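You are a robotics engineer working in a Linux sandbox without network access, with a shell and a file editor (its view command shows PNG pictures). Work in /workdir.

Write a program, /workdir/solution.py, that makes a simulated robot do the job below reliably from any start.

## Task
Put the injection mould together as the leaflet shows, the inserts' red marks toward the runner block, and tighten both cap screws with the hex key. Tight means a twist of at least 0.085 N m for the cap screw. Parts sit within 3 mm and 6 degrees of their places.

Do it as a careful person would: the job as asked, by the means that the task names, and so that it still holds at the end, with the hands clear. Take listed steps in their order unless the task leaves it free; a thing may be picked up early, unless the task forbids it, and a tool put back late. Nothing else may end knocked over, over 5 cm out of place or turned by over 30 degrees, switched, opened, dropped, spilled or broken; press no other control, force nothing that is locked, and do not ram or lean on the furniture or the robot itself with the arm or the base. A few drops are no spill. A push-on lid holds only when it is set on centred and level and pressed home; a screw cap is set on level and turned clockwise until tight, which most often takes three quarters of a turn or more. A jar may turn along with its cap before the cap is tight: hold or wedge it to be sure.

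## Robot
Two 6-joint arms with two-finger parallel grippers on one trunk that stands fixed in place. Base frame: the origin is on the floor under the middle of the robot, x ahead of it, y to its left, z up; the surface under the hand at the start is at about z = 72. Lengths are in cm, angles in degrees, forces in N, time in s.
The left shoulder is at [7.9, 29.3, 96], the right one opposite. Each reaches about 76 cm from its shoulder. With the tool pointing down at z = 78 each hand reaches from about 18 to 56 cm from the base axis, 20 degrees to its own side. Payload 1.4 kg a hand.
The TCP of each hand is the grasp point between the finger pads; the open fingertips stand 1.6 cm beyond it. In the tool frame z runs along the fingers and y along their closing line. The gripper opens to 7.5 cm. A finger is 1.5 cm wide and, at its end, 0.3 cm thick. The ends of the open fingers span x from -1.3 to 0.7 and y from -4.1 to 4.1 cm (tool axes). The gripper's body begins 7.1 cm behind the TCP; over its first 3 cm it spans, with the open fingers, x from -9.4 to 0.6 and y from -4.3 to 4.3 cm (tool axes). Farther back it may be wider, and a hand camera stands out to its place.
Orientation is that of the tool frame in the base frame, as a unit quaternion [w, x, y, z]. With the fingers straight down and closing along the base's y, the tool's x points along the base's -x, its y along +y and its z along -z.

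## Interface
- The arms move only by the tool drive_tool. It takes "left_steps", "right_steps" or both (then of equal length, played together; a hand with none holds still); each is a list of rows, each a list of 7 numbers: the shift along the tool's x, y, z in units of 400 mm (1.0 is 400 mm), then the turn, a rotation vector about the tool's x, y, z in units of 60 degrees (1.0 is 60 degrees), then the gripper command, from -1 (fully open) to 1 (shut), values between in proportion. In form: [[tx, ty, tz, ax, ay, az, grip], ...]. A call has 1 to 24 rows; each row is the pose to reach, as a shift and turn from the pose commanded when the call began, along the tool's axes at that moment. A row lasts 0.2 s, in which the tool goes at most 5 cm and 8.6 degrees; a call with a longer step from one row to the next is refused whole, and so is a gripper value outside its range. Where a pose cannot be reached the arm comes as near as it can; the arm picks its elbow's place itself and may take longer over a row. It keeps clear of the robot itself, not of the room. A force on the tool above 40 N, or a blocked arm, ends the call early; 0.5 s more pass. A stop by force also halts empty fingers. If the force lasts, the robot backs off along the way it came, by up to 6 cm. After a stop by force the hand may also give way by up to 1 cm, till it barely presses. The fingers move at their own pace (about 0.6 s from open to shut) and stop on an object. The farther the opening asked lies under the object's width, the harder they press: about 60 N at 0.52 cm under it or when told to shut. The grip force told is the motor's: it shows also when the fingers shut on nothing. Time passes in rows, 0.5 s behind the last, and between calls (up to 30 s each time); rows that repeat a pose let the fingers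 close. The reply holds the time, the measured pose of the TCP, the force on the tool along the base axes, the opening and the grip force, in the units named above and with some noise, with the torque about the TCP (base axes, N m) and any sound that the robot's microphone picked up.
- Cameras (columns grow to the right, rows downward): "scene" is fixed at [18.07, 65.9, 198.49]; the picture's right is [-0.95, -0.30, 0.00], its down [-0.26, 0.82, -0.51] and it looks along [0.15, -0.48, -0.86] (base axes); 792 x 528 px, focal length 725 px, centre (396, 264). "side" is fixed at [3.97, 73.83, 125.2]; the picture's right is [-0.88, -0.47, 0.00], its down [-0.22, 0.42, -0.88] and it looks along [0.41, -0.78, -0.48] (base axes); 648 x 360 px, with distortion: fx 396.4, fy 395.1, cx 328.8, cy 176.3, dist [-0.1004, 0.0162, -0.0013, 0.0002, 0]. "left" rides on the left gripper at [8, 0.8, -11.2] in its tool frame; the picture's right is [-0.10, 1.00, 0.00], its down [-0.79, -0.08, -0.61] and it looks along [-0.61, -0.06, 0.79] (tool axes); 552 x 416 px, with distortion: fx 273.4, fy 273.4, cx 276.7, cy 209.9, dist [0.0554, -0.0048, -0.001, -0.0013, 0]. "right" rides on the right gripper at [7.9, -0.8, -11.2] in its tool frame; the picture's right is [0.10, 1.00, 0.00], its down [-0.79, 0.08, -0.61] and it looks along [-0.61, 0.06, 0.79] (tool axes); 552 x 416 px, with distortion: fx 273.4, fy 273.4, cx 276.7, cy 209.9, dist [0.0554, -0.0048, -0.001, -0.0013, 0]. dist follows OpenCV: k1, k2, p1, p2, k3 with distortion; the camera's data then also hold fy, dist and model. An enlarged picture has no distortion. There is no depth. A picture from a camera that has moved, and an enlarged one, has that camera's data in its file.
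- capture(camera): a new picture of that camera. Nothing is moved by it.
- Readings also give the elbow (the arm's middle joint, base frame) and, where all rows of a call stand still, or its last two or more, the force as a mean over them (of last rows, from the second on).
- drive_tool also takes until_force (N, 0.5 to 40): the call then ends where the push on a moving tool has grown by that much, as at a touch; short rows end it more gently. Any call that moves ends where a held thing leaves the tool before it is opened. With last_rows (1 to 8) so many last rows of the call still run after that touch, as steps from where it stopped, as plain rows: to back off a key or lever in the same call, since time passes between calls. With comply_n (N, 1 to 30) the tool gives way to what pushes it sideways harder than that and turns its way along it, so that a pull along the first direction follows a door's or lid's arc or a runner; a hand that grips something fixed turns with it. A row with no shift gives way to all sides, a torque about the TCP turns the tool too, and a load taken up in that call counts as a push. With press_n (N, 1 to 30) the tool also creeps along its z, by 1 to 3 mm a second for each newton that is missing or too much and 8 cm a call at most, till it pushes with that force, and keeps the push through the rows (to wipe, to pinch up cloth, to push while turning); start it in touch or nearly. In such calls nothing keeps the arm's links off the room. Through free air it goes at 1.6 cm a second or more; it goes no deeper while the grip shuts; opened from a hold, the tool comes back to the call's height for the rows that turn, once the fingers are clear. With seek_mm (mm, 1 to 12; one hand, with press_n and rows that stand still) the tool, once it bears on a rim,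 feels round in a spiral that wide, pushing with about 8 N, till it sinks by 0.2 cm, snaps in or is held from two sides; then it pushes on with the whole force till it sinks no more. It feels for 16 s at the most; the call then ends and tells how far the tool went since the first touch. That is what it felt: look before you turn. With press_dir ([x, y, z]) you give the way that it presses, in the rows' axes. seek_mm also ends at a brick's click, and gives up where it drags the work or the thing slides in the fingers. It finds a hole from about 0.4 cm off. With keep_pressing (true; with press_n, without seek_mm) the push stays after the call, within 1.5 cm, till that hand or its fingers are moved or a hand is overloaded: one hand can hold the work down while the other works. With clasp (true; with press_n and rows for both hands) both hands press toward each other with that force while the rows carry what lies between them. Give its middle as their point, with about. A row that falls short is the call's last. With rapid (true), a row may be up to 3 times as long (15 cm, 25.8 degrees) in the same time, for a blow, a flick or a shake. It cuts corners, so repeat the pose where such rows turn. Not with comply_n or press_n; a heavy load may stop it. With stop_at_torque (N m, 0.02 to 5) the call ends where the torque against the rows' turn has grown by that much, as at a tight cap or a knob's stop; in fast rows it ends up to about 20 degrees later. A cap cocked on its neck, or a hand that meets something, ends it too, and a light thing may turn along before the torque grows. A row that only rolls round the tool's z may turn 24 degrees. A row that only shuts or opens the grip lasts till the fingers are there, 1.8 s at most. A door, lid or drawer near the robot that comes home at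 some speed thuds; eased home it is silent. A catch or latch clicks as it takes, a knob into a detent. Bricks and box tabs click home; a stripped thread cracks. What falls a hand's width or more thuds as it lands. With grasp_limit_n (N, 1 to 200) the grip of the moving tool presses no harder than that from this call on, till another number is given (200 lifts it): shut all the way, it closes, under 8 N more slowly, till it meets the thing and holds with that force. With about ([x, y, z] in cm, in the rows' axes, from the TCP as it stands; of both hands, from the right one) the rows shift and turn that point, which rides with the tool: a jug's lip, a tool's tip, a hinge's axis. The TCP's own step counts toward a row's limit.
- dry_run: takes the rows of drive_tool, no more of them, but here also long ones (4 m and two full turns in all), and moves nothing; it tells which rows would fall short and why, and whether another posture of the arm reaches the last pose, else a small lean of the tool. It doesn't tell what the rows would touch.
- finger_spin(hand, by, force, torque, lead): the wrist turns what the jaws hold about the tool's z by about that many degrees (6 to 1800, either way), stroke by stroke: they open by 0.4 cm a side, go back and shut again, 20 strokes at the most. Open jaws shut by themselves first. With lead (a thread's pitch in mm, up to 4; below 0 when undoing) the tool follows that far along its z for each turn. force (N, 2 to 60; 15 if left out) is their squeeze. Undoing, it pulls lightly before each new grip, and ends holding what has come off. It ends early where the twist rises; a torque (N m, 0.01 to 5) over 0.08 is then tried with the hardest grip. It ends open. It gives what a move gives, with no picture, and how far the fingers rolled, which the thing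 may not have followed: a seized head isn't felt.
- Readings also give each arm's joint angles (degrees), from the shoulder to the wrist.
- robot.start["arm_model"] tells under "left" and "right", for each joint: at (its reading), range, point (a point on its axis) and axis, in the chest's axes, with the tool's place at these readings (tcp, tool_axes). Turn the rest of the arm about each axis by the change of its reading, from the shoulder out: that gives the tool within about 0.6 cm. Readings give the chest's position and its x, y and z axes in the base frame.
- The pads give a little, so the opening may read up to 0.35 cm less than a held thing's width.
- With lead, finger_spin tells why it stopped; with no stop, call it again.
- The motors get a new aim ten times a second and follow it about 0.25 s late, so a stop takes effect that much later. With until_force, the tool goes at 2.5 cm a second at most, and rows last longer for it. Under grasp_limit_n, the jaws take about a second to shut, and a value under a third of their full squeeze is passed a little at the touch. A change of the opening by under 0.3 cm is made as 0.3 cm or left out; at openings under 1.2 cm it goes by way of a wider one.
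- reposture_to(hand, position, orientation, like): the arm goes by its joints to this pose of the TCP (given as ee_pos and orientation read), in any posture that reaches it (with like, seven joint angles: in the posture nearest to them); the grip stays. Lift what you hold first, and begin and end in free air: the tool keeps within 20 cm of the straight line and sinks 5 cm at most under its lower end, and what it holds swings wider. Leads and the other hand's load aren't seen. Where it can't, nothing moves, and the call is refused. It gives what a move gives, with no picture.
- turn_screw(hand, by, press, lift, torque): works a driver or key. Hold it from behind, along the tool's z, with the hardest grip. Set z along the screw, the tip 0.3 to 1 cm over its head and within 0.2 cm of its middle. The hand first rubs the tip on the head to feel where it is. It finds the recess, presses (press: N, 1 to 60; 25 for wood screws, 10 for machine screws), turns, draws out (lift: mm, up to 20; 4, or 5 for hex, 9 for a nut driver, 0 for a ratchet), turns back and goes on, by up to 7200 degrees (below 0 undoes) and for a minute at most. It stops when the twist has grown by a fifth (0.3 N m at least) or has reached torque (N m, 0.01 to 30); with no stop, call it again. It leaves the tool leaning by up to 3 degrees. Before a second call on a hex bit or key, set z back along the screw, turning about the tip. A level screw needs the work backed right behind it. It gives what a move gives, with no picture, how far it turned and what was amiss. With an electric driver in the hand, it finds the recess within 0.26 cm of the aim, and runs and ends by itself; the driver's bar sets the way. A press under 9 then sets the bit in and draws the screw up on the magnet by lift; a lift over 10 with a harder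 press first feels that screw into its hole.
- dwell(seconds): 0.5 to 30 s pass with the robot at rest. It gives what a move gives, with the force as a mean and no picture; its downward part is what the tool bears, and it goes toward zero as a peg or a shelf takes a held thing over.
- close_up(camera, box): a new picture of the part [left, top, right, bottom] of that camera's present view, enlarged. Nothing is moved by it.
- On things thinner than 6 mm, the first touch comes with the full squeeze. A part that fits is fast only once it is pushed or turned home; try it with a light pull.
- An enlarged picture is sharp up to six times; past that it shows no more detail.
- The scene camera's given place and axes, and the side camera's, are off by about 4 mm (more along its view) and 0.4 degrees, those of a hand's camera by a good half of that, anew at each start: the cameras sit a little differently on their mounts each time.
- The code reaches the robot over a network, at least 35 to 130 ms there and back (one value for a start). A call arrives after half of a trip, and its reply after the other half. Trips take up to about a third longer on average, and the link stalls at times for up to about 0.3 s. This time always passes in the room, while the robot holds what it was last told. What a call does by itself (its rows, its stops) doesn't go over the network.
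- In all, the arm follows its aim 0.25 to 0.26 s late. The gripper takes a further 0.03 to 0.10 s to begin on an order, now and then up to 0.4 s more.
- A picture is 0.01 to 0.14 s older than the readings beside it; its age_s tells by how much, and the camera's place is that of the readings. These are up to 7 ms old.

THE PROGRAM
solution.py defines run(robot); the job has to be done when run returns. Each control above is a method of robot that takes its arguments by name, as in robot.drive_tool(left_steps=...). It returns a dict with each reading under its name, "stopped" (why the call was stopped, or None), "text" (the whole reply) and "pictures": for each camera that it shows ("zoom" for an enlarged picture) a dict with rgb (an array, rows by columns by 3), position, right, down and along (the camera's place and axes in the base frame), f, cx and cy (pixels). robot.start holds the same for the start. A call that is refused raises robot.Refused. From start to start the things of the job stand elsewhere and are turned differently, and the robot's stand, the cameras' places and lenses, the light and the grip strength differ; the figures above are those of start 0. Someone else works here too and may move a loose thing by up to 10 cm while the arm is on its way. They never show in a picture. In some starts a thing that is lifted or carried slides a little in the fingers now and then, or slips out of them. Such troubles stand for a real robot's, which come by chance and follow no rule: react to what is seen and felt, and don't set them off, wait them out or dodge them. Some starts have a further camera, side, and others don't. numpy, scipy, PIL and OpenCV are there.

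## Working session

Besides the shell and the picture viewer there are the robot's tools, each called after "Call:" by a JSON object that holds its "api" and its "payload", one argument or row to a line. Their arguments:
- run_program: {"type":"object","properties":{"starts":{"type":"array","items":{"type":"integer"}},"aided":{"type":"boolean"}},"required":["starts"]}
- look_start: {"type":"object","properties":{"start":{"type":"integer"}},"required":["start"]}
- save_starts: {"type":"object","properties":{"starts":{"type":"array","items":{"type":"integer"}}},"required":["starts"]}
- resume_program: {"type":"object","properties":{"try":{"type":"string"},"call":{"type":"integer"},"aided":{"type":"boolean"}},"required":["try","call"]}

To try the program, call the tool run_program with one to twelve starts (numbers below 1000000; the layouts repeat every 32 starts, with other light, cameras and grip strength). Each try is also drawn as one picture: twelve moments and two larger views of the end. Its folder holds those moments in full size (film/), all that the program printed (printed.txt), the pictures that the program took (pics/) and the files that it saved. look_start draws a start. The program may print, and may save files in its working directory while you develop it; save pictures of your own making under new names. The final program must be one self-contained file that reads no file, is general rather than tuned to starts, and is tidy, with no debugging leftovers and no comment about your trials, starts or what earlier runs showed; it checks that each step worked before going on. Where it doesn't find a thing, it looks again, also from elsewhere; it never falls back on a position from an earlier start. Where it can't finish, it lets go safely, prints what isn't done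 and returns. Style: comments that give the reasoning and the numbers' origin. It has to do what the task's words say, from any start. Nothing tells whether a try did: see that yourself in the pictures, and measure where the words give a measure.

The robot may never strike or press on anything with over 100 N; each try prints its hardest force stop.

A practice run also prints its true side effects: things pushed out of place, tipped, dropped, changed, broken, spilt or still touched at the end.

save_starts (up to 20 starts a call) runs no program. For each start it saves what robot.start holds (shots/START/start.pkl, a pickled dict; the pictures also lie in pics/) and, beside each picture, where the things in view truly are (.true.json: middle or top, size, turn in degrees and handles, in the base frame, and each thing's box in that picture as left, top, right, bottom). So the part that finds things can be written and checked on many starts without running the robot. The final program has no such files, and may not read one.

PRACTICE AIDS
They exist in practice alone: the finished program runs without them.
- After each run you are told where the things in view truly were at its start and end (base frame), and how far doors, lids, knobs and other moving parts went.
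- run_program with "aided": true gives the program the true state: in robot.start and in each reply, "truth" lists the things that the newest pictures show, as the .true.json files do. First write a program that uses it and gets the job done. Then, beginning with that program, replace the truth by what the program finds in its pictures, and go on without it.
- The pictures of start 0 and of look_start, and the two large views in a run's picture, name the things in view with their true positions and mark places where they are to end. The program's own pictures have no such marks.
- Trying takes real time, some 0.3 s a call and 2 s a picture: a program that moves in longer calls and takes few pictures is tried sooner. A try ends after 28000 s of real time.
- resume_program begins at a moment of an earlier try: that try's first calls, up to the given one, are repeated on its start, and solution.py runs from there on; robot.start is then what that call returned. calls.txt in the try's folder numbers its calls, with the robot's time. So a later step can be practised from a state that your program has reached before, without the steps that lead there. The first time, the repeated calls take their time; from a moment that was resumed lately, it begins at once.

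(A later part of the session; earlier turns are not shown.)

View /workdir/runs/044_start25/film.png

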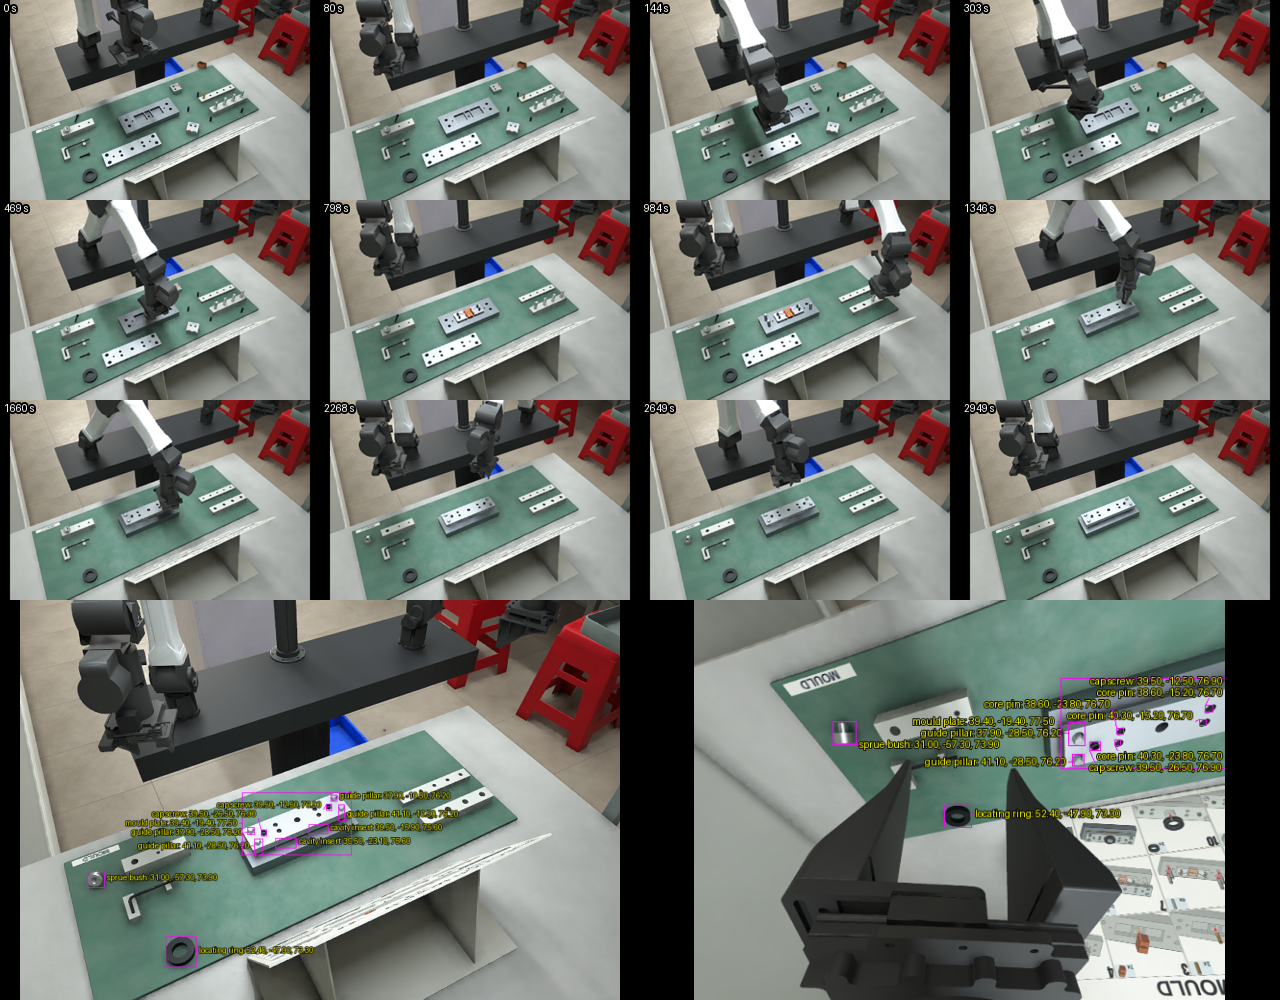

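```bash
cd /workdir && cat src/20_shapes.py src/47_plan.py
```

```text
# ---------------------------------------------------------------- the things
# The station's frame has its origin on the mat under the middle of the bolster, y along
# the bolster (to the robot's left) and z up. Sizes were measured in enlarged pictures.
# A part's own frame has its origin in the middle of the face that goes down in the mould.

TABLE = -0.8                 # the mat is this thick
MAT_X, MAT_Y = (-16.0, 16.9), (-43.0, 43.0)
BOLSTER_TOP, POCKET_FLOOR, INSERT_TOP, PLATE_TOP = 2.8, 1.6, 4.0, 5.4
PILLAR_HOLES = [(x, y) for x in (1.6, -1.6) for y in (-9.0, 9.0)]
CORE_HOLES = [(x, y) for x in (0.85, -0.85) for y in (-4.3, 4.3)]
SCREW_HOLES = [(0.0, -7.0), (0.0, 7.0)]
PIN_RACK_HOLES = [(2.0, 25.1 + 3.6 * k) for k in range(5)]
PILLAR_RACK_HOLES = [(9.5, 25.5 + 4.5 * k) for k in range(4)]
SCREW_RACK_HOLES = [(-7.5, -22.17), (-7.5, -26.0)]
PIN_RACK_TOP, PILLAR_RACK_TOP, SCREW_RACK_TOP = 1.4, 2.18, 2.56
SCREW_LENGTH, RECESS_DEPTH = 3.7, 0.4
SCREW_START, SCREW_HOME = 2.7, 2.29     # the height of a screw's tip on the thread's beginning, and run down
PLATE_SEAT = shift(0, 0, INSERT_TOP)
HOLE_FLOOR = 0.4             # of the holes in the racks and in the bolster


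def span(half, middle=0.0):
    return middle - half, middle + half


def mat_shape():
    shape = Shape().block(MAT_X, MAT_Y, (TABLE, 0), foot=False)
    shape.solids.append(box(span(60), span(90), (TABLE - 5, TABLE)))
    return shape


def leaflet_shape():
    """The foot of the leaflet, in strips. Its pictures of the parts are not to be taken for parts."""
    shape = Shape()
    shape.solids = [Solid([(x, y + across, z) for across in (0, 13) for x, z in ((22.5, -1), (27, 9), (30, -1))])
                    for y in range(-27, 25, 13)]
    return shape


def racks_shape():
    shape = Shape()
    for x, y, top in [((0.7, 3.3), (23.3, 41.3), PIN_RACK_TOP), ((8.0, 11.0), (23.5, 41.0), PILLAR_RACK_TOP),
                      ((-9.1, -5.9), (-32.7, -20.36), SCREW_RACK_TOP),
                      ((-1.65, 3.55), (-34.52, -32.52), 1.32), ((-1.65, 0.73), (-27.0, -26.0), 1.32)]:
        shape.block(x, y, (0, top), foot=False, shade=-1)
    for centre in PIN_RACK_HOLES:
        shape.rim(0.455, PIN_RACK_TOP, centre)
    for centre in SCREW_RACK_HOLES:
        shape.rim(0.35, SCREW_RACK_TOP, centre)
    return shape


def bolster_shape():
    shape = Shape().block(span(4.5), span(11.5), (0, BOLSTER_TOP), foot=False, solid=False)
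    for centre in PILLAR_HOLES:
        shape.rim(0.615, BOLSTER_TOP, centre)
    for centre in SCREW_HOLES:
        shape.rim(0.3, BOLSTER_TOP, centre)
    for y in (span(2.14, -3.6), span(1.14), span(2.14, 3.6)):
        shape.rectangle(span(2.14), y, BOLSTER_TOP)
    shape.rim(0.415, POCKET_FLOOR)
    # The floor, and the walls round and between the pockets.
    shape.solids += [box(span(4.5), span(11.5), (0, POCKET_FLOOR))]
    for side in (-1, 1):
        for x, y in [((2.14 * side, 4.5 * side), span(11.5)), (span(2.14), (5.74 * side, 11.5 * side)),
                     (span(2.14), (1.14 * side, 1.46 * side))]:
            shape.solids.append(box(x, y, (POCKET_FLOOR, BOLSTER_TOP)))
    return shape


def pin_shape(radius, length, chamfer):
    shape = Shape().rod(radius, (0, 0, chamfer), (0, 0, length - chamfer))
    for z, inward in ((0, chamfer), (length, -chamfer)):
        shape.rim(radius - chamfer, z, shade=0).rim(radius, z + inward, shade=0)
    return shape


def block_shape(x, y, top):
    """Half its length and width, and the height of its face. Its foot has a chamfer of 0.12 cm."""
    shape = Shape().block(span(x), span(y), (0.12, 2.4)).rectangle(span(x - 0.12), span(y - 0.12), 0)
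    shape.solids = [Solid([(a, b, z) for inset, z in ((0.12, 0), (0, 0.12), (0, top)) for a in span(x - inset) for b in span(y - inset)])]
    return shape


def insert_shape():
    """The red marks lie on a ledge on the side toward -x."""
    shape = block_shape(2.1, 2.1, 2.2)
    for side in (-1, 1):
        shape.rim(0.42, 2.2, (0.7, 0.85 * side), shade=0)
        shape.rectangle((-2.08, -1.71), (0.4 * side, 1.6 * side), 2.42)
    shape.solids.append(box((-2.1, -1.7), span(2.1), (0.12, 2.4)))
    return shape


def runner_shape():
    shape = block_shape(1.1, 2.1, 2.4)
    for x, y in itertools.product((-1, 1), span(0.23)):      # the groove across its top
        shape.line((0.45 * x, y, 2.4), (1.1 * x, y, 2.4), Y).line((1.1 * x, y, 2.4), (1.1 * x, y, 2.2), Y)
        shape.line((1.1 * x, y, 2.2), (1.1 * x, 0, 2.2), Z)
    return shape.rim(0.46, 2.4).rim(0.46, 0)


def plate_shape():
    shape = Shape().block(span(2.8), span(10.5), (0, 1.4))
    for radius, centres in ((0.65, PILLAR_HOLES), (0.475, CORE_HOLES), (0.335, SCREW_HOLES), (0.615, [(0, 0)])):
        for centre in centres:
            shape.rim(radius, 1.4, centre, shade=0)
    return shape


def screw_shape():
    shape = Shape(black=True).rod(0.293, (0, 0, 0.1), (0, 0, 3.1), 1).rod(0.486, (0, 0, 3.1), (0, 0, 3.69), 1)
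    return shape.rim(0.22, 0.02).rim(0.29, 0.11).rim(0.486, 3.1).rim(0.48, 3.7)


def bush_shape():
    shape = Shape().rod(0.6, (0, 0, 0.1), (0, 0, 1.4)).rod(1.3, (0, 0, 1.4), (0, 0, 2.68))
    for radius, z in ((0.5, 0), (1.3, 1.4), (1.3, 2.68), (1.18, 2.8), (0.67, 2.8)):
        shape.rim(radius, z, shade=0)
    return shape


def ring_shape():
    shape = Shape(black=True).rod(2.4, (0, 0, 0), (0, 0, 1.1), solid=False)
    for radius, z in itertools.product((2.4, -1.33), (0, 1.1)):
        shape.rim(radius, z, shade=0)
    inner, outer = circle(1.36), circle(2.4)
    for k in range(12):
        wedge = np.r_[inner[[k - 1, k]], outer[[k - 1, k]]]
        shape.solids.append(Solid(np.r_[wedge, wedge + 1.1 * Z]))
    return shape


KEY_LENGTH, KEY_ARM = 9.26, 3.34      # to the middle of the bend, from either end


def key_shape():
    """The long arm stands on the origin; the short one points along +x."""
    shape = Shape(black=True).rod(0.27, (0, 0, 0), (0, 0, KEY_LENGTH - 0.7))
    shape.rod(0.27, (0.7, 0, KEY_LENGTH), (KEY_ARM, 0, KEY_LENGTH)).rim(0.27, 0, shade=0)
    section = circle(0.27, n=6)[:, [2, 1, 0]] + (KEY_ARM, 0, KEY_LENGTH)
    shape.outline(section).solids.append(box((-0.2, 0.7), span(0.25), (KEY_LENGTH - 0.7, KEY_LENGTH + 0.2)))
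    return shape


# One finger in the tool's axes: (x, z) round its face, and its thickness there.
FINGER_TIP = [(0.6, 1.6, 0.3), (-0.5, 1.6, 0.3), (-1.4, 0.7, 0.45), (-2.66, -1.13, 0.77), (0.6, -1.13, 0.77)]
FINGER_ROOT = [(0.6, -1.13, 0.77), (-2.66, -1.13, 0.77), (-5.1, -3.5, 1.75), (-7, -4.5, 2.2), (0.6, -6.1, 2.9), (-7, -6.1, 2.4)]


@functools.lru_cache(None)
def hand_shape(opening):
    """The fingers at an opening, and the gripper's body as far as the hand's camera sees it."""
    shape = Shape()
    for side in (-1, 1):
        def point(x, z, thickness=0.0):
            return x, side * (opening / 2 + thickness), z
        for piece in (FINGER_TIP, FINGER_ROOT):
            shape.solids.append(Solid([point(*p) for p in piece] + [point(*p[:2]) for p in piece]))
        outer = [point(0.58, 1.4, 0.33), point(0.6, -1.13, 0.77), point(0.6, -3.5, 1.75)]
        inner = [point(0.4, 1.61), point(-0.5, 1.61), point(-1.39, 0.7), point(-3.05, -1.7)]
        for points, outward in ((outer, side * Y), (inner, -side * Y)):
                shape.line(a, b, outward, 1)
        shape.line(point(0.58, 1.6, 0.03), point(0.58, 1.6, 0.2), Z, 1)
    shape.solids += [box((-9.4, 0.9), span(5.5), (-10, -5.3))]
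    return shape
# ---------------------------------------------------------------- which hand, which grasp, and where to change it

HOVER = 3.5        # the hand comes down and goes up over this height, straight
CARRY_COST = 6     # of one more picking up and setting down, against the costs below


# Where the hand can't come square to a part, it may come askew: the closing jaws turn the part, or the soft wrist gives.
SKEW_COST = 15
SKEWS = ([pose(rot(7 * way), 0.2 * Z) for way in circle(1.0, n=4)] + [turn(angle * Z) for angle in (-15, 15)])


class Move:
    """One carry: the part's pose at either end is turned so that the grasp fits it as it is.
    The hand takes the part as if that lay at `seems`."""

    def __init__(self, arm, grasp, begin, end, opening, last, seems=None):
        self.arm, self.grasp, self.begin, self.end, self.opening, self.last = arm, grasp, begin, end, opening, last
        self.approach = grasp.G if seems is None else inv(begin) @ seems @ grasp.G


def pose_costs(arm, T):
    """Favours an upright hand with level jaws, and joints well inside their ranges."""
    lean = np.arccos(np.clip(-T[..., 2, 2], -1, 1)) / RAD
    sideways = np.arcsin(np.clip(T[..., 2, 1], -1, 1)) / RAD
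    q = arm.joints(T)
    spare = np.minimum(leeway(q), leeway(arm.joints(shift(0, 0, HOVER) @ T)))
    cost = (lean / 35) ** 2 + (sideways / 14) ** 2 + 3 * np.clip(1 - spare / 14, 0, 1) ** 2 + 0.3 * (q[..., 5] / 90) ** 2
    cost += (np.maximum(60 - q[..., 2], 0) / 6) ** 2     # a nearly straight elbow swings far for a small step
    lowest = (T[..., 2, :] @ np.array([(-9.4, 0, -5.1, 1), (9.5, 0, -10, 1)]).T).min(-1) - 5 * np.abs(T[..., 2, 1])
    return np.where((spare > 2) & (lean < 62) & (np.abs(sideways) < 24) & (lowest > TABLE), cost, NEVER)


def hand_room(around, T, width):
    """The widest useful opening for taking or leaving a part at this tool pose, and the cost of
    being cramped or of having something in the camera's way."""
    heights = [around.arm.joints(shift(0, 0, rise) @ T) for rise in (0, HOVER / 2, HOVER)]
    best, shut = (NEVER, None), around.room(heights[0], width, load=False)
    sight = np.linspace([around.arm.tool(q) @ around.arm.mount[:, 3] for q in heights], T @ np.r_[PADS, 1], 24)
    blind = 8 * (around.things.clearance(sight[:-2, :, :3].reshape(-1, 3)).min() < 0.25)
    for spare, cost in ((1.8, blind), (1.2, blind + 1), (0.7, blind + 4)):
        opening = min(width + spare, 7.5)
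        ground, room = np.min([around.room(q, opening, load=False) for q in heights] + [shut], 0)
        if ground > -0.35 and room > 0.02:      # a fingertip that meets the table only makes the grip shallower
            best = min(best, (cost + 4 * max(0.0, 1 - room / 0.5) + 60 * max(0.0, -0.15 - ground), opening), key=lambda b: b[0])
            if room > 0.5 and ground > -0.15:
                break
    return best


def stopovers(bench, part, count=4):
    """Poses on the mat for laying a part down: clear of all else, and handy for the arms."""
    things = Crowd([(s, b.T) for b in [bench.racks, bench.bolster] + bench.lying_about(part) for s in b.shape.solids])
    grid = np.array([(x, y, 0.3) for x in np.arange(-13, 14) for y in np.arange(-39, 40)])
    edge = np.minimum(np.minimum(grid[:, 0] - MAT_X[0], MAT_X[1] - grid[:, 0]), MAT_Y[1] - np.abs(grid[:, 1]))
    room = np.minimum(things.clearance(grid), edge + 1) - min(part.kind.radius, 4)
    ahead = at(inv(bench.arms[0].base), grid)
    far = np.max([np.hypot(ahead[:, 0] - 6, ahead[:, 1] - 30 * side) for side in (1, -1)], 0)
    score = np.minimum(room, 4.5) - 0.25 * np.maximum(far - 46, 0) - 0.5 * np.maximum(29 - ahead[:, 0], 0)
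    score[room < 1] = -NEVER
    spots = []
    while len(spots) < count and score.max() > -NEVER:
        spots.append(grid[score.argmax()] * (1, 1, 0))
        score[np.linalg.norm(grid - spots[-1], axis=1) < 7] = -NEVER
    poses = [shift(spot) @ S @ rest for spot, rest in itertools.product(spots, part.kind.rests)
             for S in about_axis(1 if part.kind.round and abs(rest[2, 2]) > 0.9 else 12)]
    return [T for T in poses if things.clearance(at(T, part.kind.skin)).min() > 1]


def plan_moves(bench, part, goal, shunned=()):
    """The cheapest carries, four at most, that take the part to the goal; None if there are none.
    Reach is tested for all poses at once, room only for those that a plan would use."""
    kind = part.kind
    begins = [part.T] + [shift(part.middle()) @ skew @ shift(-part.middle()) @ part.T for skew in SKEWS]
    stops, end = begins + [goal] + stopovers(bench, part), len(begins)
    ways = list(itertools.product(bench.arms, kind.grasps))
    poses = np.array(stops)[:, None] @ kind.turns                    # stop, turn
    cost = np.stack([pose_costs(arm, poses @ grasp.G) + grasp.cost / 2 for arm, grasp in ways], 1)
    if kind is not KEY:
        cost[end] += np.array([grasp.mould for _, grasp in ways])[:, None]
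    cost[end, :, poses[end, :, 2, 2] * goal[2, 2] < 0] = NEVER
    cost[:end] += 3 * np.array([list(shunned).count(way) for way in ways])[:, None]
    cost[1:end] += SKEW_COST
    around = {arm: Surroundings(bench, arm, ignore=part, alone=True) for arm in bench.arms}
    openings = {}
    for _ in range(1500):
        best = cost.min(2)                                           # stop, way
        reached, came = np.where(np.arange(len(stops)) < end, 0, np.inf), {}
        for _ in range(4):
            leaving = reached[:, None] + best
            arriving = leaving.min(0) + best + CARRY_COST
            for stop in np.flatnonzero(arriving.min(1) < reached - 1e-6):
                way = arriving[stop].argmin()
                came[stop] = (leaving[:, way].argmin(), way)
            reached = np.minimum(reached, arriving.min(1))
        if reached[end] >= NEVER:
            return None
        chain, stop = [], end
        while stop >= end:
            before, way = came[stop]
            chain.insert(0, [(s, way, cost[s, way].argmin()) for s in (before, stop)])
            stop = before
        untested = [key for ends in chain for key in ends if key not in openings]
        if not untested:
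            return [Move(*ways[a[1]], poses[a[0] * (a[0] >= end), a[2]], poses[b[0], b[2]], (openings[a], openings[b]),
                         b[0] == end, poses[a[0], a[2]]) for a, b in chain]
        for key in untested:
            arm, grasp = ways[key[1]]
            cramped, openings[key] = hand_room(around[arm], poses[key[0], key[2]] @ grasp.G, grasp.width)
            cost[key] += cramped
    return None
```

```bash
cd /workdir && grep -c 'left the tool' runs/0*/log.txt | grep -v ':0' ; grep -h 'PRINT' runs/0{3,4}*/log.txt | sort | uniq -c | sort -rn | head -40; grep -l 'STEP 21' runs/*/log.txt | wc -l; cat src/40_arm.py
```

```text
runs/016_start23/log.txt:1
runs/026_start0/log.txt:1
runs/032_start0/log.txt:1
runs/039_start23/log.txt:2
runs/041_start12/log.txt:2
runs/044_start24/log.txt:2
runs/044_start25/log.txt:2
   2911 PRINT no free way for the left arm
    136 PRINT the right arm is caught on something
     50 PRINT the left arm is caught on something
     32 PRINT The mould is together, and both cap screws are tight.
     12 PRINT the hex key isn't held as it should be
     12 PRINT the core pin doesn't go in
     11 PRINT no free way for the right arm
     10 PRINT the cap screw isn't where it was
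      7 PRINT the fingers didn't close on the hex key
      6 PRINT the guide pillar didn't stay as it was laid
      6 PRINT the cap screw isn't in its place
      5 PRINT the hex key has missed the screw
      5 PRINT the cavity insert isn't where it was
      4 PRINT the robot refused drive_tool: row 1 steps farther than a row can; nothing moved
      4 PRINT the right hand doesn't get to its place
      4 PRINT the core pin isn't where it was
      4 PRINT the cap screw isn't held as it should be
      3 PRINT the runner block isn't where it was
      3 PRINT the fingers didn't close on the locating ring
      3 PRINT Not done: fitting a mould plate; fitting a cap screw; fitting a cap screw; running the cap screws down; fitting a sprue bush; fitting a locating ring; tightening a cap screw; tightening a cap screw; laying the hex key on its rests
      2 PRINT the sprue bush isn't in its place
      2 PRINT the left hand doesn't get to its place
      2 PRINT the hex key didn't stay as it was laid
      2 PRINT the guide pillar isn't where it was
      2 PRINT the guide pillar isn't held as it should be
      2 PRINT the fingers didn't close on the mould plate
      2 PRINT no mould plate is to be found
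      2 PRINT a cap screw couldn't be tightened
      1 PRINT the sprue bush has slipped out of the fingers
      1 PRINT the runner block is out of reach
      1 PRINT the runner block didn't stay as it was laid
      1 PRINT the mould plate is out of reach
      1 PRINT the locating ring isn't in its place
      1 PRINT the locating ring has slipped out of the fingers
      1 PRINT the hex key isn't where it was
      1 PRINT the hex key has slipped out of the fingers
      1 PRINT the hex key has moved in the fingers
      1 PRINT the hex key doesn't go in
      1 PRINT the core pin isn't in its place
      1 PRINT the core pin couldn't be brought to its place
34
# ---------------------------------------------------------------- one arm

# The chain of robot.start["arm_model"] in closed form. Joints: 0 turns the shoulder,
# 1 and 2 lift upper arm and forearm, 3 and 4 pitch and yaw the wrist, 5 rolls the hand.
UPPER_ARM, FOREARM, FOREARM_RISE, WRIST_DROP = 26.4, 24.5, 6.0, 7.4
TCP_FROM_WRIST = pose(DOWN, (-4.4, 0, -16.63))
JOINT_AXES = (2, 1, 1, 1, 0, 2)
LOWEST = np.array([-120, -60, 19, -86, -86, -116.0])    # the elbow is straight at 14
HIGHEST = np.array([120, 110, 170, 86, 86, 116.0])

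# Measured joint by joint. Friction keeps a sliding joint so many degrees behind its aim, and
# more for each N m that it bears; a load that the motors don't know of bends it by SOFTNESS.
FRICTION, FRICTION_PER_LOAD = np.array([0.5, 0.63, 1.1, 1.5, 1.15, 1.05]), np.array([0, 0.15, 0, 0.34, 0.85, 0])
SOFTNESS = np.array([0.7, 0.7, 0.55, 4.4, 3.5, 5.7])
ARM_WEIGHTS = [(2, (8, 0, 4), 10), (3, (2, 0, -4), 4), (6, (-3, 0, -12), 9)]     # link, place on it, N
# A joint at rest is moved finely by a jerk of one row: it goes JERK_GAIN of what that exceeds JERK_FLOOR by.
JERK_FLOOR = np.array([[0.7, 3.0, 1.4, 1.8, 1.35, 1.3], [0.7, 2.2, 1.4, 1.55, 1.35, 1.3]])    # backward, forward
JERK_GAIN = np.array([0.3, 0.35, 0.5, 0.35, 0.3, 0.35])
ROW_UNITS = np.array([40, 40, 40, 60, 60, 60.0])
# What the arm's fitted errors leave unexplained (cm, degrees), and the way over which it changes.
LOCAL_ERROR, LOCAL_RANGE = np.array([0.12] * 3 + [0.25] * 3), 25.0


def links(side, q):
    """The frames of the six links and of the tool, in the base frame."""
    offsets = [(6, 30 * side, 96), (2, 0, 0), (0, 0, UPPER_ARM), (FOREARM, 0, FOREARM_RISE), (0, 0, -WRIST_DROP), (0, 0, 0)]
    frames = [np.eye(4)]
    for axis, angle, offset in zip(JOINT_AXES, q - (0, 0, 90, 90, 0, 0), offsets):
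        frames.append(frames[-1] @ pose(rot(angle * np.eye(3)[axis]), offset))
    return frames[1:] + [frames[-1] @ TCP_FROM_WRIST]


def joints_for(side, T):
    """The joint angles, elbow up, for tool poses in the base frame. Out of reach, the elbow is at its limit."""
    wrist = T @ inv(TCP_FROM_WRIST)
    R, (x, y, z) = wrist[..., :3, :3], np.moveaxis(wrist[..., :3, 3] - (6, 30 * side, 96), -1, 0)
    swivel = np.arctan2(y, x)
    c, s = np.cos(swivel)[..., None], np.sin(swivel)[..., None]
    ahead, across = c * R[..., 0, :] + s * R[..., 1, :], c * R[..., 1, :] - s * R[..., 0, :]
    pitch = np.arctan2(ahead[..., 2], R[..., 2, 2])
    x, z = np.hypot(x, y) - 2 + WRIST_DROP * np.sin(pitch), z + WRIST_DROP * np.cos(pitch)
    forearm = np.hypot(FOREARM, FOREARM_RISE)
    c = (x * x + z * z - UPPER_ARM ** 2 - forearm ** 2) / (2 * UPPER_ARM * forearm)
    straight = np.arctan2(FOREARM_RISE, FOREARM)
    bend = np.clip(np.arccos(np.clip(c, -1, 1)), LOWEST[2] * RAD - straight, HIGHEST[2] * RAD - straight)
    lift = np.arctan2(x, z) - np.arctan2(forearm * np.sin(bend), UPPER_ARM + forearm * c)
    elbow = bend + straight
    return np.stack([swivel, lift, elbow, pitch + np.pi - lift - elbow, np.arcsin(np.clip(-across[..., 2], -1, 1)),
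                     np.arctan2(across[..., 0], across[..., 1])], -1) / RAD


def leeway(q):
    """Degrees to the nearest joint's limit, below 0 where a pose is out of reach."""
    return np.minimum(q - LOWEST, HIGHEST - q).min(-1) - 0.01


def slopes(function, size):
    """How each of a function's arguments twists the pose that it returns."""
    back = inv(function(np.zeros(size)))
    return np.array([twist(back @ function(step)) / 0.01 for step in 0.01 * np.eye(size)]).T


class Arm:
    """Drives one arm, and keeps track of where its tool truly is in the station's frame.

    The motors' readings are some degrees off. A Kalman filter, fed by the hand's camera,
    holds the robot's place at the station, an offset for each joint, and a local remainder.
    """

    def __init__(self, robot, name):
        self.robot, self.name, self.side = robot, name, 1 if name == "left" else -1
        self.parked = np.array([25.0 * self.side, -5, 115, 65, 0, 0])     # drawn in at its own side, 15 cm over the table
        self.read(robot.start)
        self.lens = robot.start["pictures"][name]
        self.mount = inv(self.flange(self.q)) @ given_pose(self.lens)
        self.base, self.offsets, self.local = np.eye(4), np.zeros(6), np.zeros(6)
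        self.doubt = np.diag(np.r_[2, 2, 0.4, 0.6, 0.6, 1.5, 1, 1.5, 2, 3, 3, 3.5, LOCAL_ERROR] ** 2)
        self.seen_at, self.unrest = self.q, 0.0             # play and flex change at every move
        self.located = False
        self.aim, self.grip = None, -1.0
        self.floor = JERK_FLOOR.copy()                      # learnt in use
        self.held, self.held_width, self.slipped = None, 0.0, False
        self.grasp = self.gripped = None                    # the held part's pose in the tool's frame, now and at first

    # ---- where the arm is

    def read(self, reply):
        self.reply = reply
        angles, side = reply[self.name + "_joint angles"], self.side
        q = np.array([-side * angles[0], angles[1], angles[3], angles[4], side * (angles[5] - 90), side * angles[6]])
        # The angles come in tenths of a degree; the TCP's reading is finer.
        T = self.flange(q)
        J = T[:3, :3] @ slopes(lambda d: self.flange(q + d), 6)[:3]
        gap = np.array(reply[self.name + "_ee_pos"]) - T[:3, 3]
        self.q = q + J.T @ np.linalg.solve(J @ J.T + 0.15 * np.eye(3), gap)
        self.opening = reply[self.name + "_opening"]

    def flange(self, q):
        """The tool's pose as the robot reckons it."""
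        return links(self.side, q)[-1]

    def tool(self, q=None, change=np.zeros(18)):
        """The tool's true pose, now or at other readings."""
        q = self.q if q is None else q
        shoulder = shift(6, 30 * self.side, 96)
        base = self.base @ shoulder @ from_twist(change[:6]) @ inv(shoulder)
        return base @ self.flange(q + self.offsets + change[6:12]) @ from_twist(self.local + change[12:])

    def joints(self, T):
        """The readings at which the tool truly is at T (one pose or many)."""
        return joints_for(self.side, inv(self.base) @ T @ inv(from_twist(self.local))) - self.offsets

    def camera(self):
        return self.tool() @ self.mount

    def camera_doubt(self):
        """The covariance of the camera's pose, and how the filter's state moves that pose."""
        moved = twist(inv(self.flange(self.seen_at)) @ self.flange(self.q))
        fade = np.exp(-(norm(moved[:3]) + 0.25 * norm(moved[3:])) / LOCAL_RANGE - self.unrest)
        self.seen_at, self.unrest = self.q, 0.01
        self.local = self.local * fade
        scale = np.r_[np.ones(12), np.full(6, fade)]
        self.doubt = self.doubt * np.outer(scale, scale)
        self.doubt[12:, 12:] += np.diag(LOCAL_ERROR ** 2) * (1 - fade ** 2)
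        H = slopes(lambda change: self.tool(change=change) @ self.mount, 18)
        return H @ self.doubt @ H.T, H

    def correct(self, seen, information, covariance, H):
        """Takes in a camera pose that was fitted with this covariance as its tie."""
        gain = self.doubt @ H.T @ np.linalg.inv(covariance)
        change = gain @ twist(inv(self.camera()) @ seen)
        after = np.linalg.inv(np.linalg.inv(covariance) + information / 2)
        self.doubt = self.doubt - gain @ (covariance - after) @ gain.T
        shoulder = shift(6, 30 * self.side, 96)
        self.base = self.base @ shoulder @ from_twist(change[:6]) @ inv(shoulder)
        self.offsets, self.located = self.offsets + change[6:12], True
        self.local = twist(inv(self.base @ self.flange(self.q + self.offsets)) @ seen @ inv(self.mount))

    # ---- driving

    def call(self, control, **arguments):
        try:
            return getattr(self.robot, control)(**arguments)
        except self.robot.Refused as refusal:
            raise Setback(f"the robot refused {control}: {refusal}") from None

    def relax(self):
        """Sets the aim to where the arm stands. Rows count from the aim, so it has to be known, and the robot
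        changes it without a word where it keeps clear of itself. After a stop, it is about there already."""
        aim, self.unrest = self.q - self.sag(self.q), self.unrest + 1
        T = self.flange(aim)
        x, y, z, w = Rotation.from_matrix(T[:3, :3]).as_quat().tolist()
        try:
            self.read(self.call("reposture_to", hand=self.name, position=T[:3, 3].tolist(), orientation=[w, x, y, z],
                                like=self.reply[self.name + "_joint angles"]))
            self.aim = aim
        except Setback:
            self.aim = self.q if self.aim is None else self.aim

    def loads(self, q):
        """The torques (N m) that the arm's own weight, and what it holds, put on the joints."""
        frames = links(self.side, q + self.offsets)

        def torques(link, place, weight):
            point = at(frames[link], place)
            return np.array([-weight * np.cross(F[:3, axis], point - F[:3, 3])[2] / 100 * (joint <= link)
                             for joint, (F, axis) in enumerate(zip(frames, JOINT_AXES))])
        held = torques(6, at(self.grasp, self.held.kind.middle), self.held.kind.weight) if self.held else 0
        return sum(torques(*w) for w in ARM_WEIGHTS), held

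    def friction(self):
        return FRICTION + FRICTION_PER_LOAD * np.abs(sum(self.loads(self.q)))

    def sag(self, q):
        """How far the joints give: the motors carry all but a twentieth of the arm, and nothing of its load."""
        own, held = self.loads(q)
        return SOFTNESS * (own / 20 + held)

    def drive(self, aims, **options):
        """Plays joint aims, a row each, or more where a step is too long. False if it was stopped or fell short."""
        if self.aim is None:
            self.relax()
        limit = (3 if options.get("rapid") else 1) * np.array([4.7, 8.2])
        rows = [self.aim]
        self.unrest += 0.15 if options.get("rapid") else 0.6
        for aim in aims:
            aim = np.clip(aim - self.sag(aim), LOWEST - 1.5, HIGHEST + 1.5)
            step = twist(inv(self.flange(rows[-1])) @ self.flange(aim))
            parts = int(max(norm(step[:3]) / limit[0], norm(step[3:]) / limit[1])) + 1
            rows += list(np.linspace(rows[-1], aim, parts + 1)[1:])
        for k in range(1, len(rows), 24):
            back = inv(self.flange(self.aim))
            steps = [[*(twist(back @ self.flange(q)) / ROW_UNITS).tolist(), self.grip] for q in rows[k:k + 24]]
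            self.aim = None
            self.read(self.call("drive_tool", **{self.name + "_steps": steps}, **options))
            if not self.reply["stopped"] and "out of reach" not in self.reply["text"]:
                self.aim = rows[k:k + 24][-1]
            if self.held is not None and self.opening < self.held_width - 0.25:
                part, self.held = self.held, None
                part.T = self.tool() @ self.grasp
                raise Setback(f"the {part.kind.name} has slipped out of the fingers")
            if self.aim is None:
                return False
        return True

    def follow(self, path, **options):
        """Goes along a path of joint angles, each joint's aim ahead by its friction."""
        path = np.array([self.q] + list(path))
        way = np.sign(np.diff(path, axis=0)) * (np.abs(path - path[0]).max(0) > 0.1)
        aims = path[1:] + way * self.friction()
        return self.drive([*aims, aims[-1], path[-1]], **options)

    def arrive(self, path, within):
        """Follows a path, and makes sure that the hand is no more than so many cm short of its end."""
        begin, end = self.tool()[:3, 3], self.tool(path[-1])[:3, 3]
        if not self.follow(path) and self.reply["stopped"]:
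            raise Setback(f"the {self.name} arm was stopped: {self.reply['stopped']}")
        short = end - self.tool()[:3, 3]
        if norm(short) > 0.6:
            self.relax()
        if short @ unit(end - begin) > within or norm(short) > 2.8:
            raise Setback(f"the {self.name} arm is caught on something")

    def line(self, T, step):
        """Joint angles along the straight line to T, a step (cm) apart."""
        begin = self.tool()
        change = twist(inv(begin) @ T)
        n = int(max(norm(change[:3]), norm(change[3:]) / 4) / step) + 1
        poses = np.array([begin @ from_twist(change * k / n) for k in range(1, n + 1)])
        return np.clip(self.joints(poses), LOWEST, HIGHEST)

    def jerk(self, change):
        """Moves the joints by about so much, and learns from how far they went."""
        before, way = self.q, np.sign(change) * (np.abs(change) > 0.015)
        floor = ((change > 0).astype(int), range(6))
        wanted = np.minimum(np.abs(change), 0.5)
        self.drive([before + way * (self.floor[floor] + wanted / JERK_GAIN), before + way * wanted], rapid=True)
        went = (self.q - before) * way
        short = (wanted - went) / JERK_GAIN + 0.15 * (went < 0.02)
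        self.floor[floor] += 0.35 * np.clip(short, -0.7, 0.7) * np.abs(way)
        self.floor += 0.03 * (JERK_FLOOR - self.floor)

    def sweep(self, point):
        """How each joint moves a point of the tool (cm a degree), and turns the tool about the upright."""
        T = self.tool()
        J = slopes(lambda d: self.tool(self.q + d) @ shift(point), 6)
        return np.r_[T[:3, :3] @ J[:3], [T[2, :3] @ J[3:]]]

    def miss(self, T, point):
        """How far a point of the tool is from its place at T, and how far the tool is turned."""
        now = self.tool()
        return np.r_[at(T, point) - at(now, point), rotvec(T[:3, :3] @ now[:3, :3].T)[2]]

    def nudge(self, miss, sweep, within):
        """One jerk of the wrist against a miss (two ways and a turn), unless that is within the tolerance."""
        tolerance = np.array(within)[[0, 0, 1]]
        miss, J = miss / tolerance, sweep[:, 3:] / tolerance[:, None]
        if max(norm(miss[:2]), abs(miss[2])) < 1:
            return False
        change = np.linalg.solve(J.T @ J + weights(2, 2, 2), J.T @ miss)
        self.jerk(np.r_[0, 0, 0, change * (np.abs(change) * np.linalg.norm(J, axis=0) > 0.35)])
        return True

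    def set_grip(self, opening, **options):
        """The gripper may begin half a second late, so this waits till the fingers are there or stand still."""
        self.grip = float(np.clip(1 - opening / 3.75, -1, 1))
        self.drive([self.q], **options)
        for _ in range(3):
            before = self.opening
            if abs(before - opening) > 0.2:
                self.drive([self.q])
            if abs(self.opening - before) < 0.05:
                break

    # ---- looking

    def picture(self, points=None, border=1.0):
        """A picture of the hand's camera, enlarged round some points if they are given."""
        if points is None:
            picture = self.call("capture", camera=self.name)["pictures"][self.name]
        else:
            whole = View(self.lens, self.camera())
            uv, size = whole.project(points), np.array([whole.width, whole.height])
            extent = uv.max(0) - uv.min(0) + 2 * border * whole.scale(np.mean(points, 0))
            half = size / 2 * np.clip((extent / size).max(), 1 / 6, 1)
            middle = np.clip((uv.max(0) + uv.min(0)) / 2, half, size - half)
            corners = np.r_[middle - half, middle + half].round().astype(int).tolist()
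            picture = self.call("close_up", camera=self.name, box=corners)["pictures"]["zoom"]
        view = View(picture, self.camera())
        view.hiders = [Body(hand_shape(round(self.opening, 1)), inv(self.mount), margin=0.12)]
        return view
```

```bash
cd /workdir && cat src/00_head.py src/10_geometry.py src/45_room.py
```

```text
"""Puts the injection mould together and tightens its two cap screws."""
import functools
import itertools
from contextlib import suppress

import cv2
import numpy as np
from scipy.spatial import ConvexHull
from scipy.spatial.transform import Rotation


class Setback(Exception):
    """A step didn't work out; it can be tried again from what is then seen."""
# ---------------------------------------------------------------- geometry
# Lengths are in cm and angles in degrees. A pose is a 4 x 4 matrix; a twist
# is a shift and a rotation vector, six numbers.

RAD = np.pi / 180
X, Y, Z = np.eye(3)
DOWN = np.diag([-1.0, 1.0, -1.0])   # fingers down, camera toward the robot


def norm(v):
    return float(np.linalg.norm(v))


def unit(v):
    v = np.asarray(v, float)
    return v / (np.linalg.norm(v, axis=-1, keepdims=True) + 1e-12)


def rot(vector):
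    return cv2.Rodrigues(np.asarray(vector, float) * RAD)[0]


def rotvec(R):
    skew = np.array([R[2, 1] - R[1, 2], R[0, 2] - R[2, 0], R[1, 0] - R[0, 1]]) / 2
    angle = np.arctan2(norm(skew), (np.trace(R) - 1) / 2)
    return unit(skew) * angle / RAD if angle < 3 else Rotation.from_matrix(R).as_rotvec() / RAD


def pose(R=None, p=(0, 0, 0)):
    T = np.eye(4)
    T[:3, 3] = p
    if R is not None:
        T[:3, :3] = R
    return T


def shift(*p):
    return pose(None, p if len(p) == 3 else p[0])


def turn(vector):
    return pose(rot(vector))


def inv(T):
    return pose(T[:3, :3].T, -T[:3, :3].T @ T[:3, 3])


def at(T, points):
    return np.asarray(points, float) @ T[:3, :3].T + T[:3, 3]


def from_twist(v):
    return pose(rot(v[3:]), v[:3])


def twist(T):
    return np.r_[T[:3, 3], rotvec(T[:3, :3])]


def carried(covariance, T):
    """The covariance of a twist in one frame, in another frame in which that one lies at T."""
    A = np.kron(np.eye(2), T[:3, :3])
    A[:3, 3:] = np.cross(T[:3, 3], T[:3, :3].T).T * RAD
    return A @ covariance @ A.T


def spread(*sigmas):
    return np.diag(np.array(sigmas, float) ** 2)


def angle_between(a, b):
    return float(np.arctan2(norm(np.cross(a, b)), np.dot(a, b)) / RAD)


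def swing(a, b):
    """The least rotation that takes direction a to direction b."""
    axis = np.cross(a, b)
    if norm(axis) < 1e-9:
        axis = np.cross(a, X if abs(a[0]) < 0.9 else Y)
    return rot(unit(axis) * angle_between(a, b))


def turn_about(point, R):
    return pose(R, point - R @ point)


def heading(v):
    return float(np.arctan2(v[1], v[0]) / RAD)


def wrap(angle, period=360):
    return (angle + period / 2) % period - period / 2


def weights(*sigmas):
    return np.diag(1 / np.array(sigmas, float) ** 2)


def circle(radius, z=0.0, centre=(0, 0), n=12):
    a = np.arange(n) * 2 * np.pi / n
    return np.c_[centre[0] + radius * np.cos(a), centre[1] + radius * np.sin(a), np.full(n, z)]


class Solid:
    """A convex body, kept as its faces (outward normal, offset) and a ball that holds it."""

    def __init__(self, corners):
        self.corners = np.asarray(corners, float)
        self.faces = np.unique(ConvexHull(self.corners).equations.round(5), axis=0)
        self.centre = (self.corners.min(0) + self.corners.max(0)) / 2
        self.radius = np.linalg.norm(self.corners - self.centre, axis=1).max()

    def clearance(self, points):
        """Distance of each point from the body (too small off its edges), below 0 inside."""
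        return (points @ self.faces[:, :3].T + self.faces[:, 3]).max(-1)

    def hides(self, points, eye, margin):
        a = points @ self.faces[:, :3].T + self.faces[:, 3] - margin
        b = self.faces[:, :3] @ eye + self.faces[:, 3] - margin
        t = a / np.where(np.abs(a - b) < 1e-9, 1e-9, a - b)
        enter = np.where((a > 0) & (b <= 0), t, 0).max(1)
        leave = np.where((a <= 0) & (b > 0), t, 1).min(1)
        return (enter < leave) & ~((a > 0) & (b > 0)).any(1)


def box(x, y, z):
    return Solid(list(itertools.product(x, y, z)))


class Crowd:
    """Many solids at their poses, for measuring many points' distances from them at once."""

    def __init__(self, placed):
        faces = [solid.faces @ inv(T) for solid, T in placed]
        self.firsts = np.cumsum([0] + [len(f) for f in faces[:-1]])
        self.faces = np.concatenate(faces).astype(np.float32)

    def clearance(self, points):
        beyond = self.faces[:, :3] @ points.T.astype(np.float32) + self.faces[:, 3:]
        return np.maximum.reduceat(beyond, self.firsts).min(0)


class Shape:
    """What a camera can see of a thing: sample points along its edges, the sides
    of its round parts, and the solids that hide other things or are in a hand's way.

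    An edge point has a tangent, an outward direction, and a shade: 1 where the
    inner side is known to be the darker, -1 the lighter, 0 where light decides.
    """

    def __init__(self, black=False):
        self.black = black     # such a thing shows only its outline against the background
        self.polished = False  # such a one mirrors what it stands on
        self.edges = np.zeros((0, 11))
        self.rods = []
        self.solids = []

    def add(self, points, tangents, outward, shade, step):
        n = len(points)
        self.edges = np.r_[self.edges, np.c_[points, np.broadcast_to(tangents, (n, 3)),
                                             np.broadcast_to(outward, (n, 3)),
                                             np.full(n, shade), np.full(n, step)]]
        return self

    def line(self, a, b, outward, shade=0):
        a, b = np.asarray(a, float), np.asarray(b, float)
        n = max(2, int(norm(b - a) / 0.07))
        points = a + np.outer((np.arange(n) + 1) / (n + 1), b - a)
        return self.add(points, unit(b - a), outward, shade, norm(b - a) / n)

    def outline(self, corners, shade=0):
        corners = np.asarray(corners, float)
        for a, b in zip(corners, np.roll(corners, -1, 0)):
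            away, along = (a + b) / 2 - corners.mean(0), unit(b - a)
            self.line(a, b, unit(away - along * (away @ along)), shade)
        return self

    def rectangle(self, x, y, z, shade=0):
        return self.outline([(x[0], y[0], z), (x[1], y[0], z), (x[1], y[1], z), (x[0], y[1], z)], shade)

    def rim(self, radius, z, centre=(0, 0), shade=1):
        """With a radius below 0, outward is toward the centre."""
        n = int(np.clip(abs(radius) * 110, 24, 120))
        outward = circle(1.0, n=n)
        return self.add(circle(radius, z, centre, n), np.cross(Z, outward), outward, shade, 2 * np.pi * abs(radius) / n)

    def block(self, x, y, z, foot=True, solid=True, shade=0):
        self.rectangle(x, y, z[1], shade)
        if foot:
            self.rectangle(x, y, z[0])
        for a, b in itertools.product(x, y):
            self.line((a, b, z[0]), (a, b, z[1]), unit([a - np.mean(x), b - np.mean(y), 0]))
        if solid:
            self.solids.append(box(x, y, z))
        return self

    def rod(self, radius, a, b, shade=0, solid=True):
        a, b = np.asarray(a, float), np.asarray(b, float)
        self.rods.append((radius, a, b, shade))
        if solid:
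            section = circle(radius) @ swing(Z, unit(b - a)).T
            self.solids.append(Solid(np.r_[section + a, section + b]))
        return self

    def seen_from(self, eye):
        """All edge points, with the outlines that the round parts show to this eye."""
        sides = Shape()
        for radius, a, b, shade in self.rods:
            axis = unit(b - a)
            toward = eye - a - axis * ((eye - a) @ axis)
            c = radius / max(norm(toward), radius * 1.01)
            for side in (-1, 1):
                outward = c * unit(toward) + side * np.sqrt(1 - c * c) * np.cross(axis, unit(toward))
                sides.line(a + radius * outward, b + radius * outward, outward, shade)
        return np.r_[self.edges, sides.edges]


class Body:
    """A shape at a pose. It hides what lies behind it or within the margin of its outline."""

    def __init__(self, shape, T, margin=0.08):
        self.shape, self.T, self.margin = shape, T, margin
        self.seen = 0          # edge points that were in view in the last fit
        self.length = 0.0      # of the edges that they stand for
        self.match = 0.0       # the share of them that lay on an edge of the picture
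# ---------------------------------------------------------------- keeping clear

# What stands round the station, in its frame and a little enlarged: the trolley's tray
# that overhangs the table, the leaflet on its stand, and the wall.
FURNITURE = [box((7, 90), (50.5, 110), (33, 42)), box((10, 90), (58, 110), (-5, 42)),
             Solid([(x, y, z) for y in (-27, 25) for x, z in ((22.5, -1), (35.5, 27), (50, 27), (50, -1))]),
             box(span(90), (-90, -59.2), (-5, 90))]
# The beam that carries the arms, the mast on it and the shoulders, in the base frame.
TRUNK = ([box((-7, 16.6), span(43), (80, 86)), box((-7, 6), span(6), (86, 170))]
         + [box((0, 12.5), span(5.5, 30 * side), (86, 101)) for side in (1, -1)])
# Balls that cover the arm: the link, the place on it, and the radius.
ARM_BALLS = ([(1, (0, 0, z), 4.5) for z in (19, 26.4)] + [(2, (x, 0, 6), 3.8) for x in (4, 9, 14, 19)]
             + [(3, (0, 0, 0), 4.2), (3, (6, 0, -WRIST_DROP), 3.8), (4, (0, 0, 0), 3.5), (5, (0, 0, -4), 3.3)])


@functools.lru_cache(None)
def hand_points(opening, side):
    """Points on the hand, each with the room that it needs: more far from the fingertips,
    since an error in the hand's lean shows there."""
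    rim = np.array([(0.6, -6.1, 2.9), (0.6, -3.5, 1.75), (0.6, -1.13, 0.77), (0.6, 1.6, 0.3), (-0.5, 1.6, 0.3), (-1.4, 0.7, 0.45),
                    (-3.05, -1.7, 0.9), (-5.1, -3.5, 1.2), (-7, -4.5, 1.2), (-9.4, -5.1, 1.0)])
    rim = np.r_[rim, (rim[1:] + rim[:-1]) / 2]
    points = [(x, way * (opening / 2 + t), z) for x, z, thickness in rim for t in (0, thickness) for way in (-1, 1)]
    points += itertools.product((-9.4, -6, -2.5, 0.6), (-5, -2.5, 0, 2.5, 5), (-7,))
    points += itertools.product((-9.4, 0.6), (-5, 5), (-10,))
    points = np.array(points)
    room = 0.04 * np.linalg.norm(points - (0, 0, 1.6), axis=1)
    camera = [(8.3, 0.8 * side, -11.5, 1.9), (5, 0.5 * side, -11.5, 0.9)]
    return np.r_[np.c_[points, room], camera]


def arm_balls(arm, q):
    frames = links(arm.side, q + arm.offsets)
    return np.array([[*at(arm.base, at(frames[link], place)), radius] for link, place, radius in ARM_BALLS])


class Surroundings:
    """All that one arm, with what it holds, has to keep clear of. Alone, it counts on the other arm's making way."""

    def __init__(self, bench, arm, ignore=None, alone=False):
        self.arm = arm
        other = bench.other(arm)
        parts = [p for p in bench.parts if p.T is not None and p is not ignore and p is not arm.held]
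        self.ground = Crowd([(s, np.eye(4)) for s in bench.mat.shape.solids])
        self.things = Crowd([(s, b.T) for b in [bench.racks, bench.bolster] + parts for s in b.shape.solids]
                            + [(s, np.eye(4)) for s in FURNITURE] + [(s, arm.base) for s in TRUNK])
        self.small = np.concatenate([p.points() for p in parts] + [at(bench.racks.T, bench.racks.shape.edges[::12, :3])])
        q = other.parked if alone else other.q
        hand = at(other.tool(q), [(-4.4, 0, -7), (0, 0, -1), (8, 0, -11)])
        self.balls = np.r_[arm_balls(other, q), np.c_[hand, (7, 5, 3)]]

    def room(self, q, opening, load=True):
        """How far (cm) the arm at these readings is from the ground, and from all else."""
        arm, opening = self.arm, round(opening, 1)
        T, hand = arm.tool(q), hand_points(opening, arm.side)
        balls = np.r_[np.c_[at(T, hand[:, :3]), hand[:, 3]], arm_balls(arm, q) + (0, 0, 0, 0.5)]
        if load and arm.held is not None:
            balls = np.r_[balls, np.pad(at(T @ arm.grasp, arm.held.kind.points), ((0, 0), (0, 1)))]
        centres, radii = balls[:, :3], balls[:, 3]
        near = at(inv(T), self.small[np.linalg.norm(self.small - T[:3, 3], axis=1) < 14])
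        room = [(self.things.clearance(centres) - radii).min(),
                (np.linalg.norm(centres[::3, None] - self.balls[:, :3], axis=2) - radii[::3, None] - self.balls[:, 3]).min() - 3]
        room += [s.clearance(near).min() for s in hand_shape(opening).solids if len(near)]
        return (self.ground.clearance(centres) - radii).min(), min(room)

    def passable(self, a, b, margin=1.6):
        """Whether the straight way between two sets of joint angles is free. The margin covers the
        lag and play of a moving arm; where an end is tighter, the way may not be tighter still."""
        n = int(np.abs((b - a) * (1, 1, 0.8, 0.5, 0.4, 0.25)).sum() / 2) + 2
        way, begin = np.linspace(a, b, n + 1), min(*self.room(a, self.arm.opening), 0)
        for k in sorted(range(1, n), key=lambda k: -(k & -k)):      # coarse to fine
            if min(self.room(way[k], self.arm.opening)) < min(margin, begin + 0.3 * k, 0.3 * (n - k)):
                return False
        return True

    def route(self, goal):
        """Joint angles to pass through on the way to the goal, or None."""
        arm = self.arm
        if self.passable(arm.q, goal):
            return [goal]
        ways = [[arm.joints(shift(0, 0, rise) @ arm.tool(q)) for q in (arm.q, goal)] for rise in (3, 6, 10, 15)]
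        chance = np.random.default_rng(0)
        for size in np.linspace(0.3, 2, 150):
            # Drawing the upper arm back both lifts the hand and brings it in.
            change = size * chance.normal((0, -12, 3, 0, 0, 0), (6, 10, 10, 12, 6, 12))
            ways.append([arm.q + change, goal + change] if chance.random() < 0.6 else [(arm.q + goal) / 2 + 1.5 * change])
        for way in ways:
            way = [q for q in way if leeway(q) > 0 and min(self.room(q, arm.opening)) > 1.6]
            if way and all(self.passable(a, b) for a, b in zip([arm.q] + way, way + [goal])):
                return way + [goal]
        return None
```

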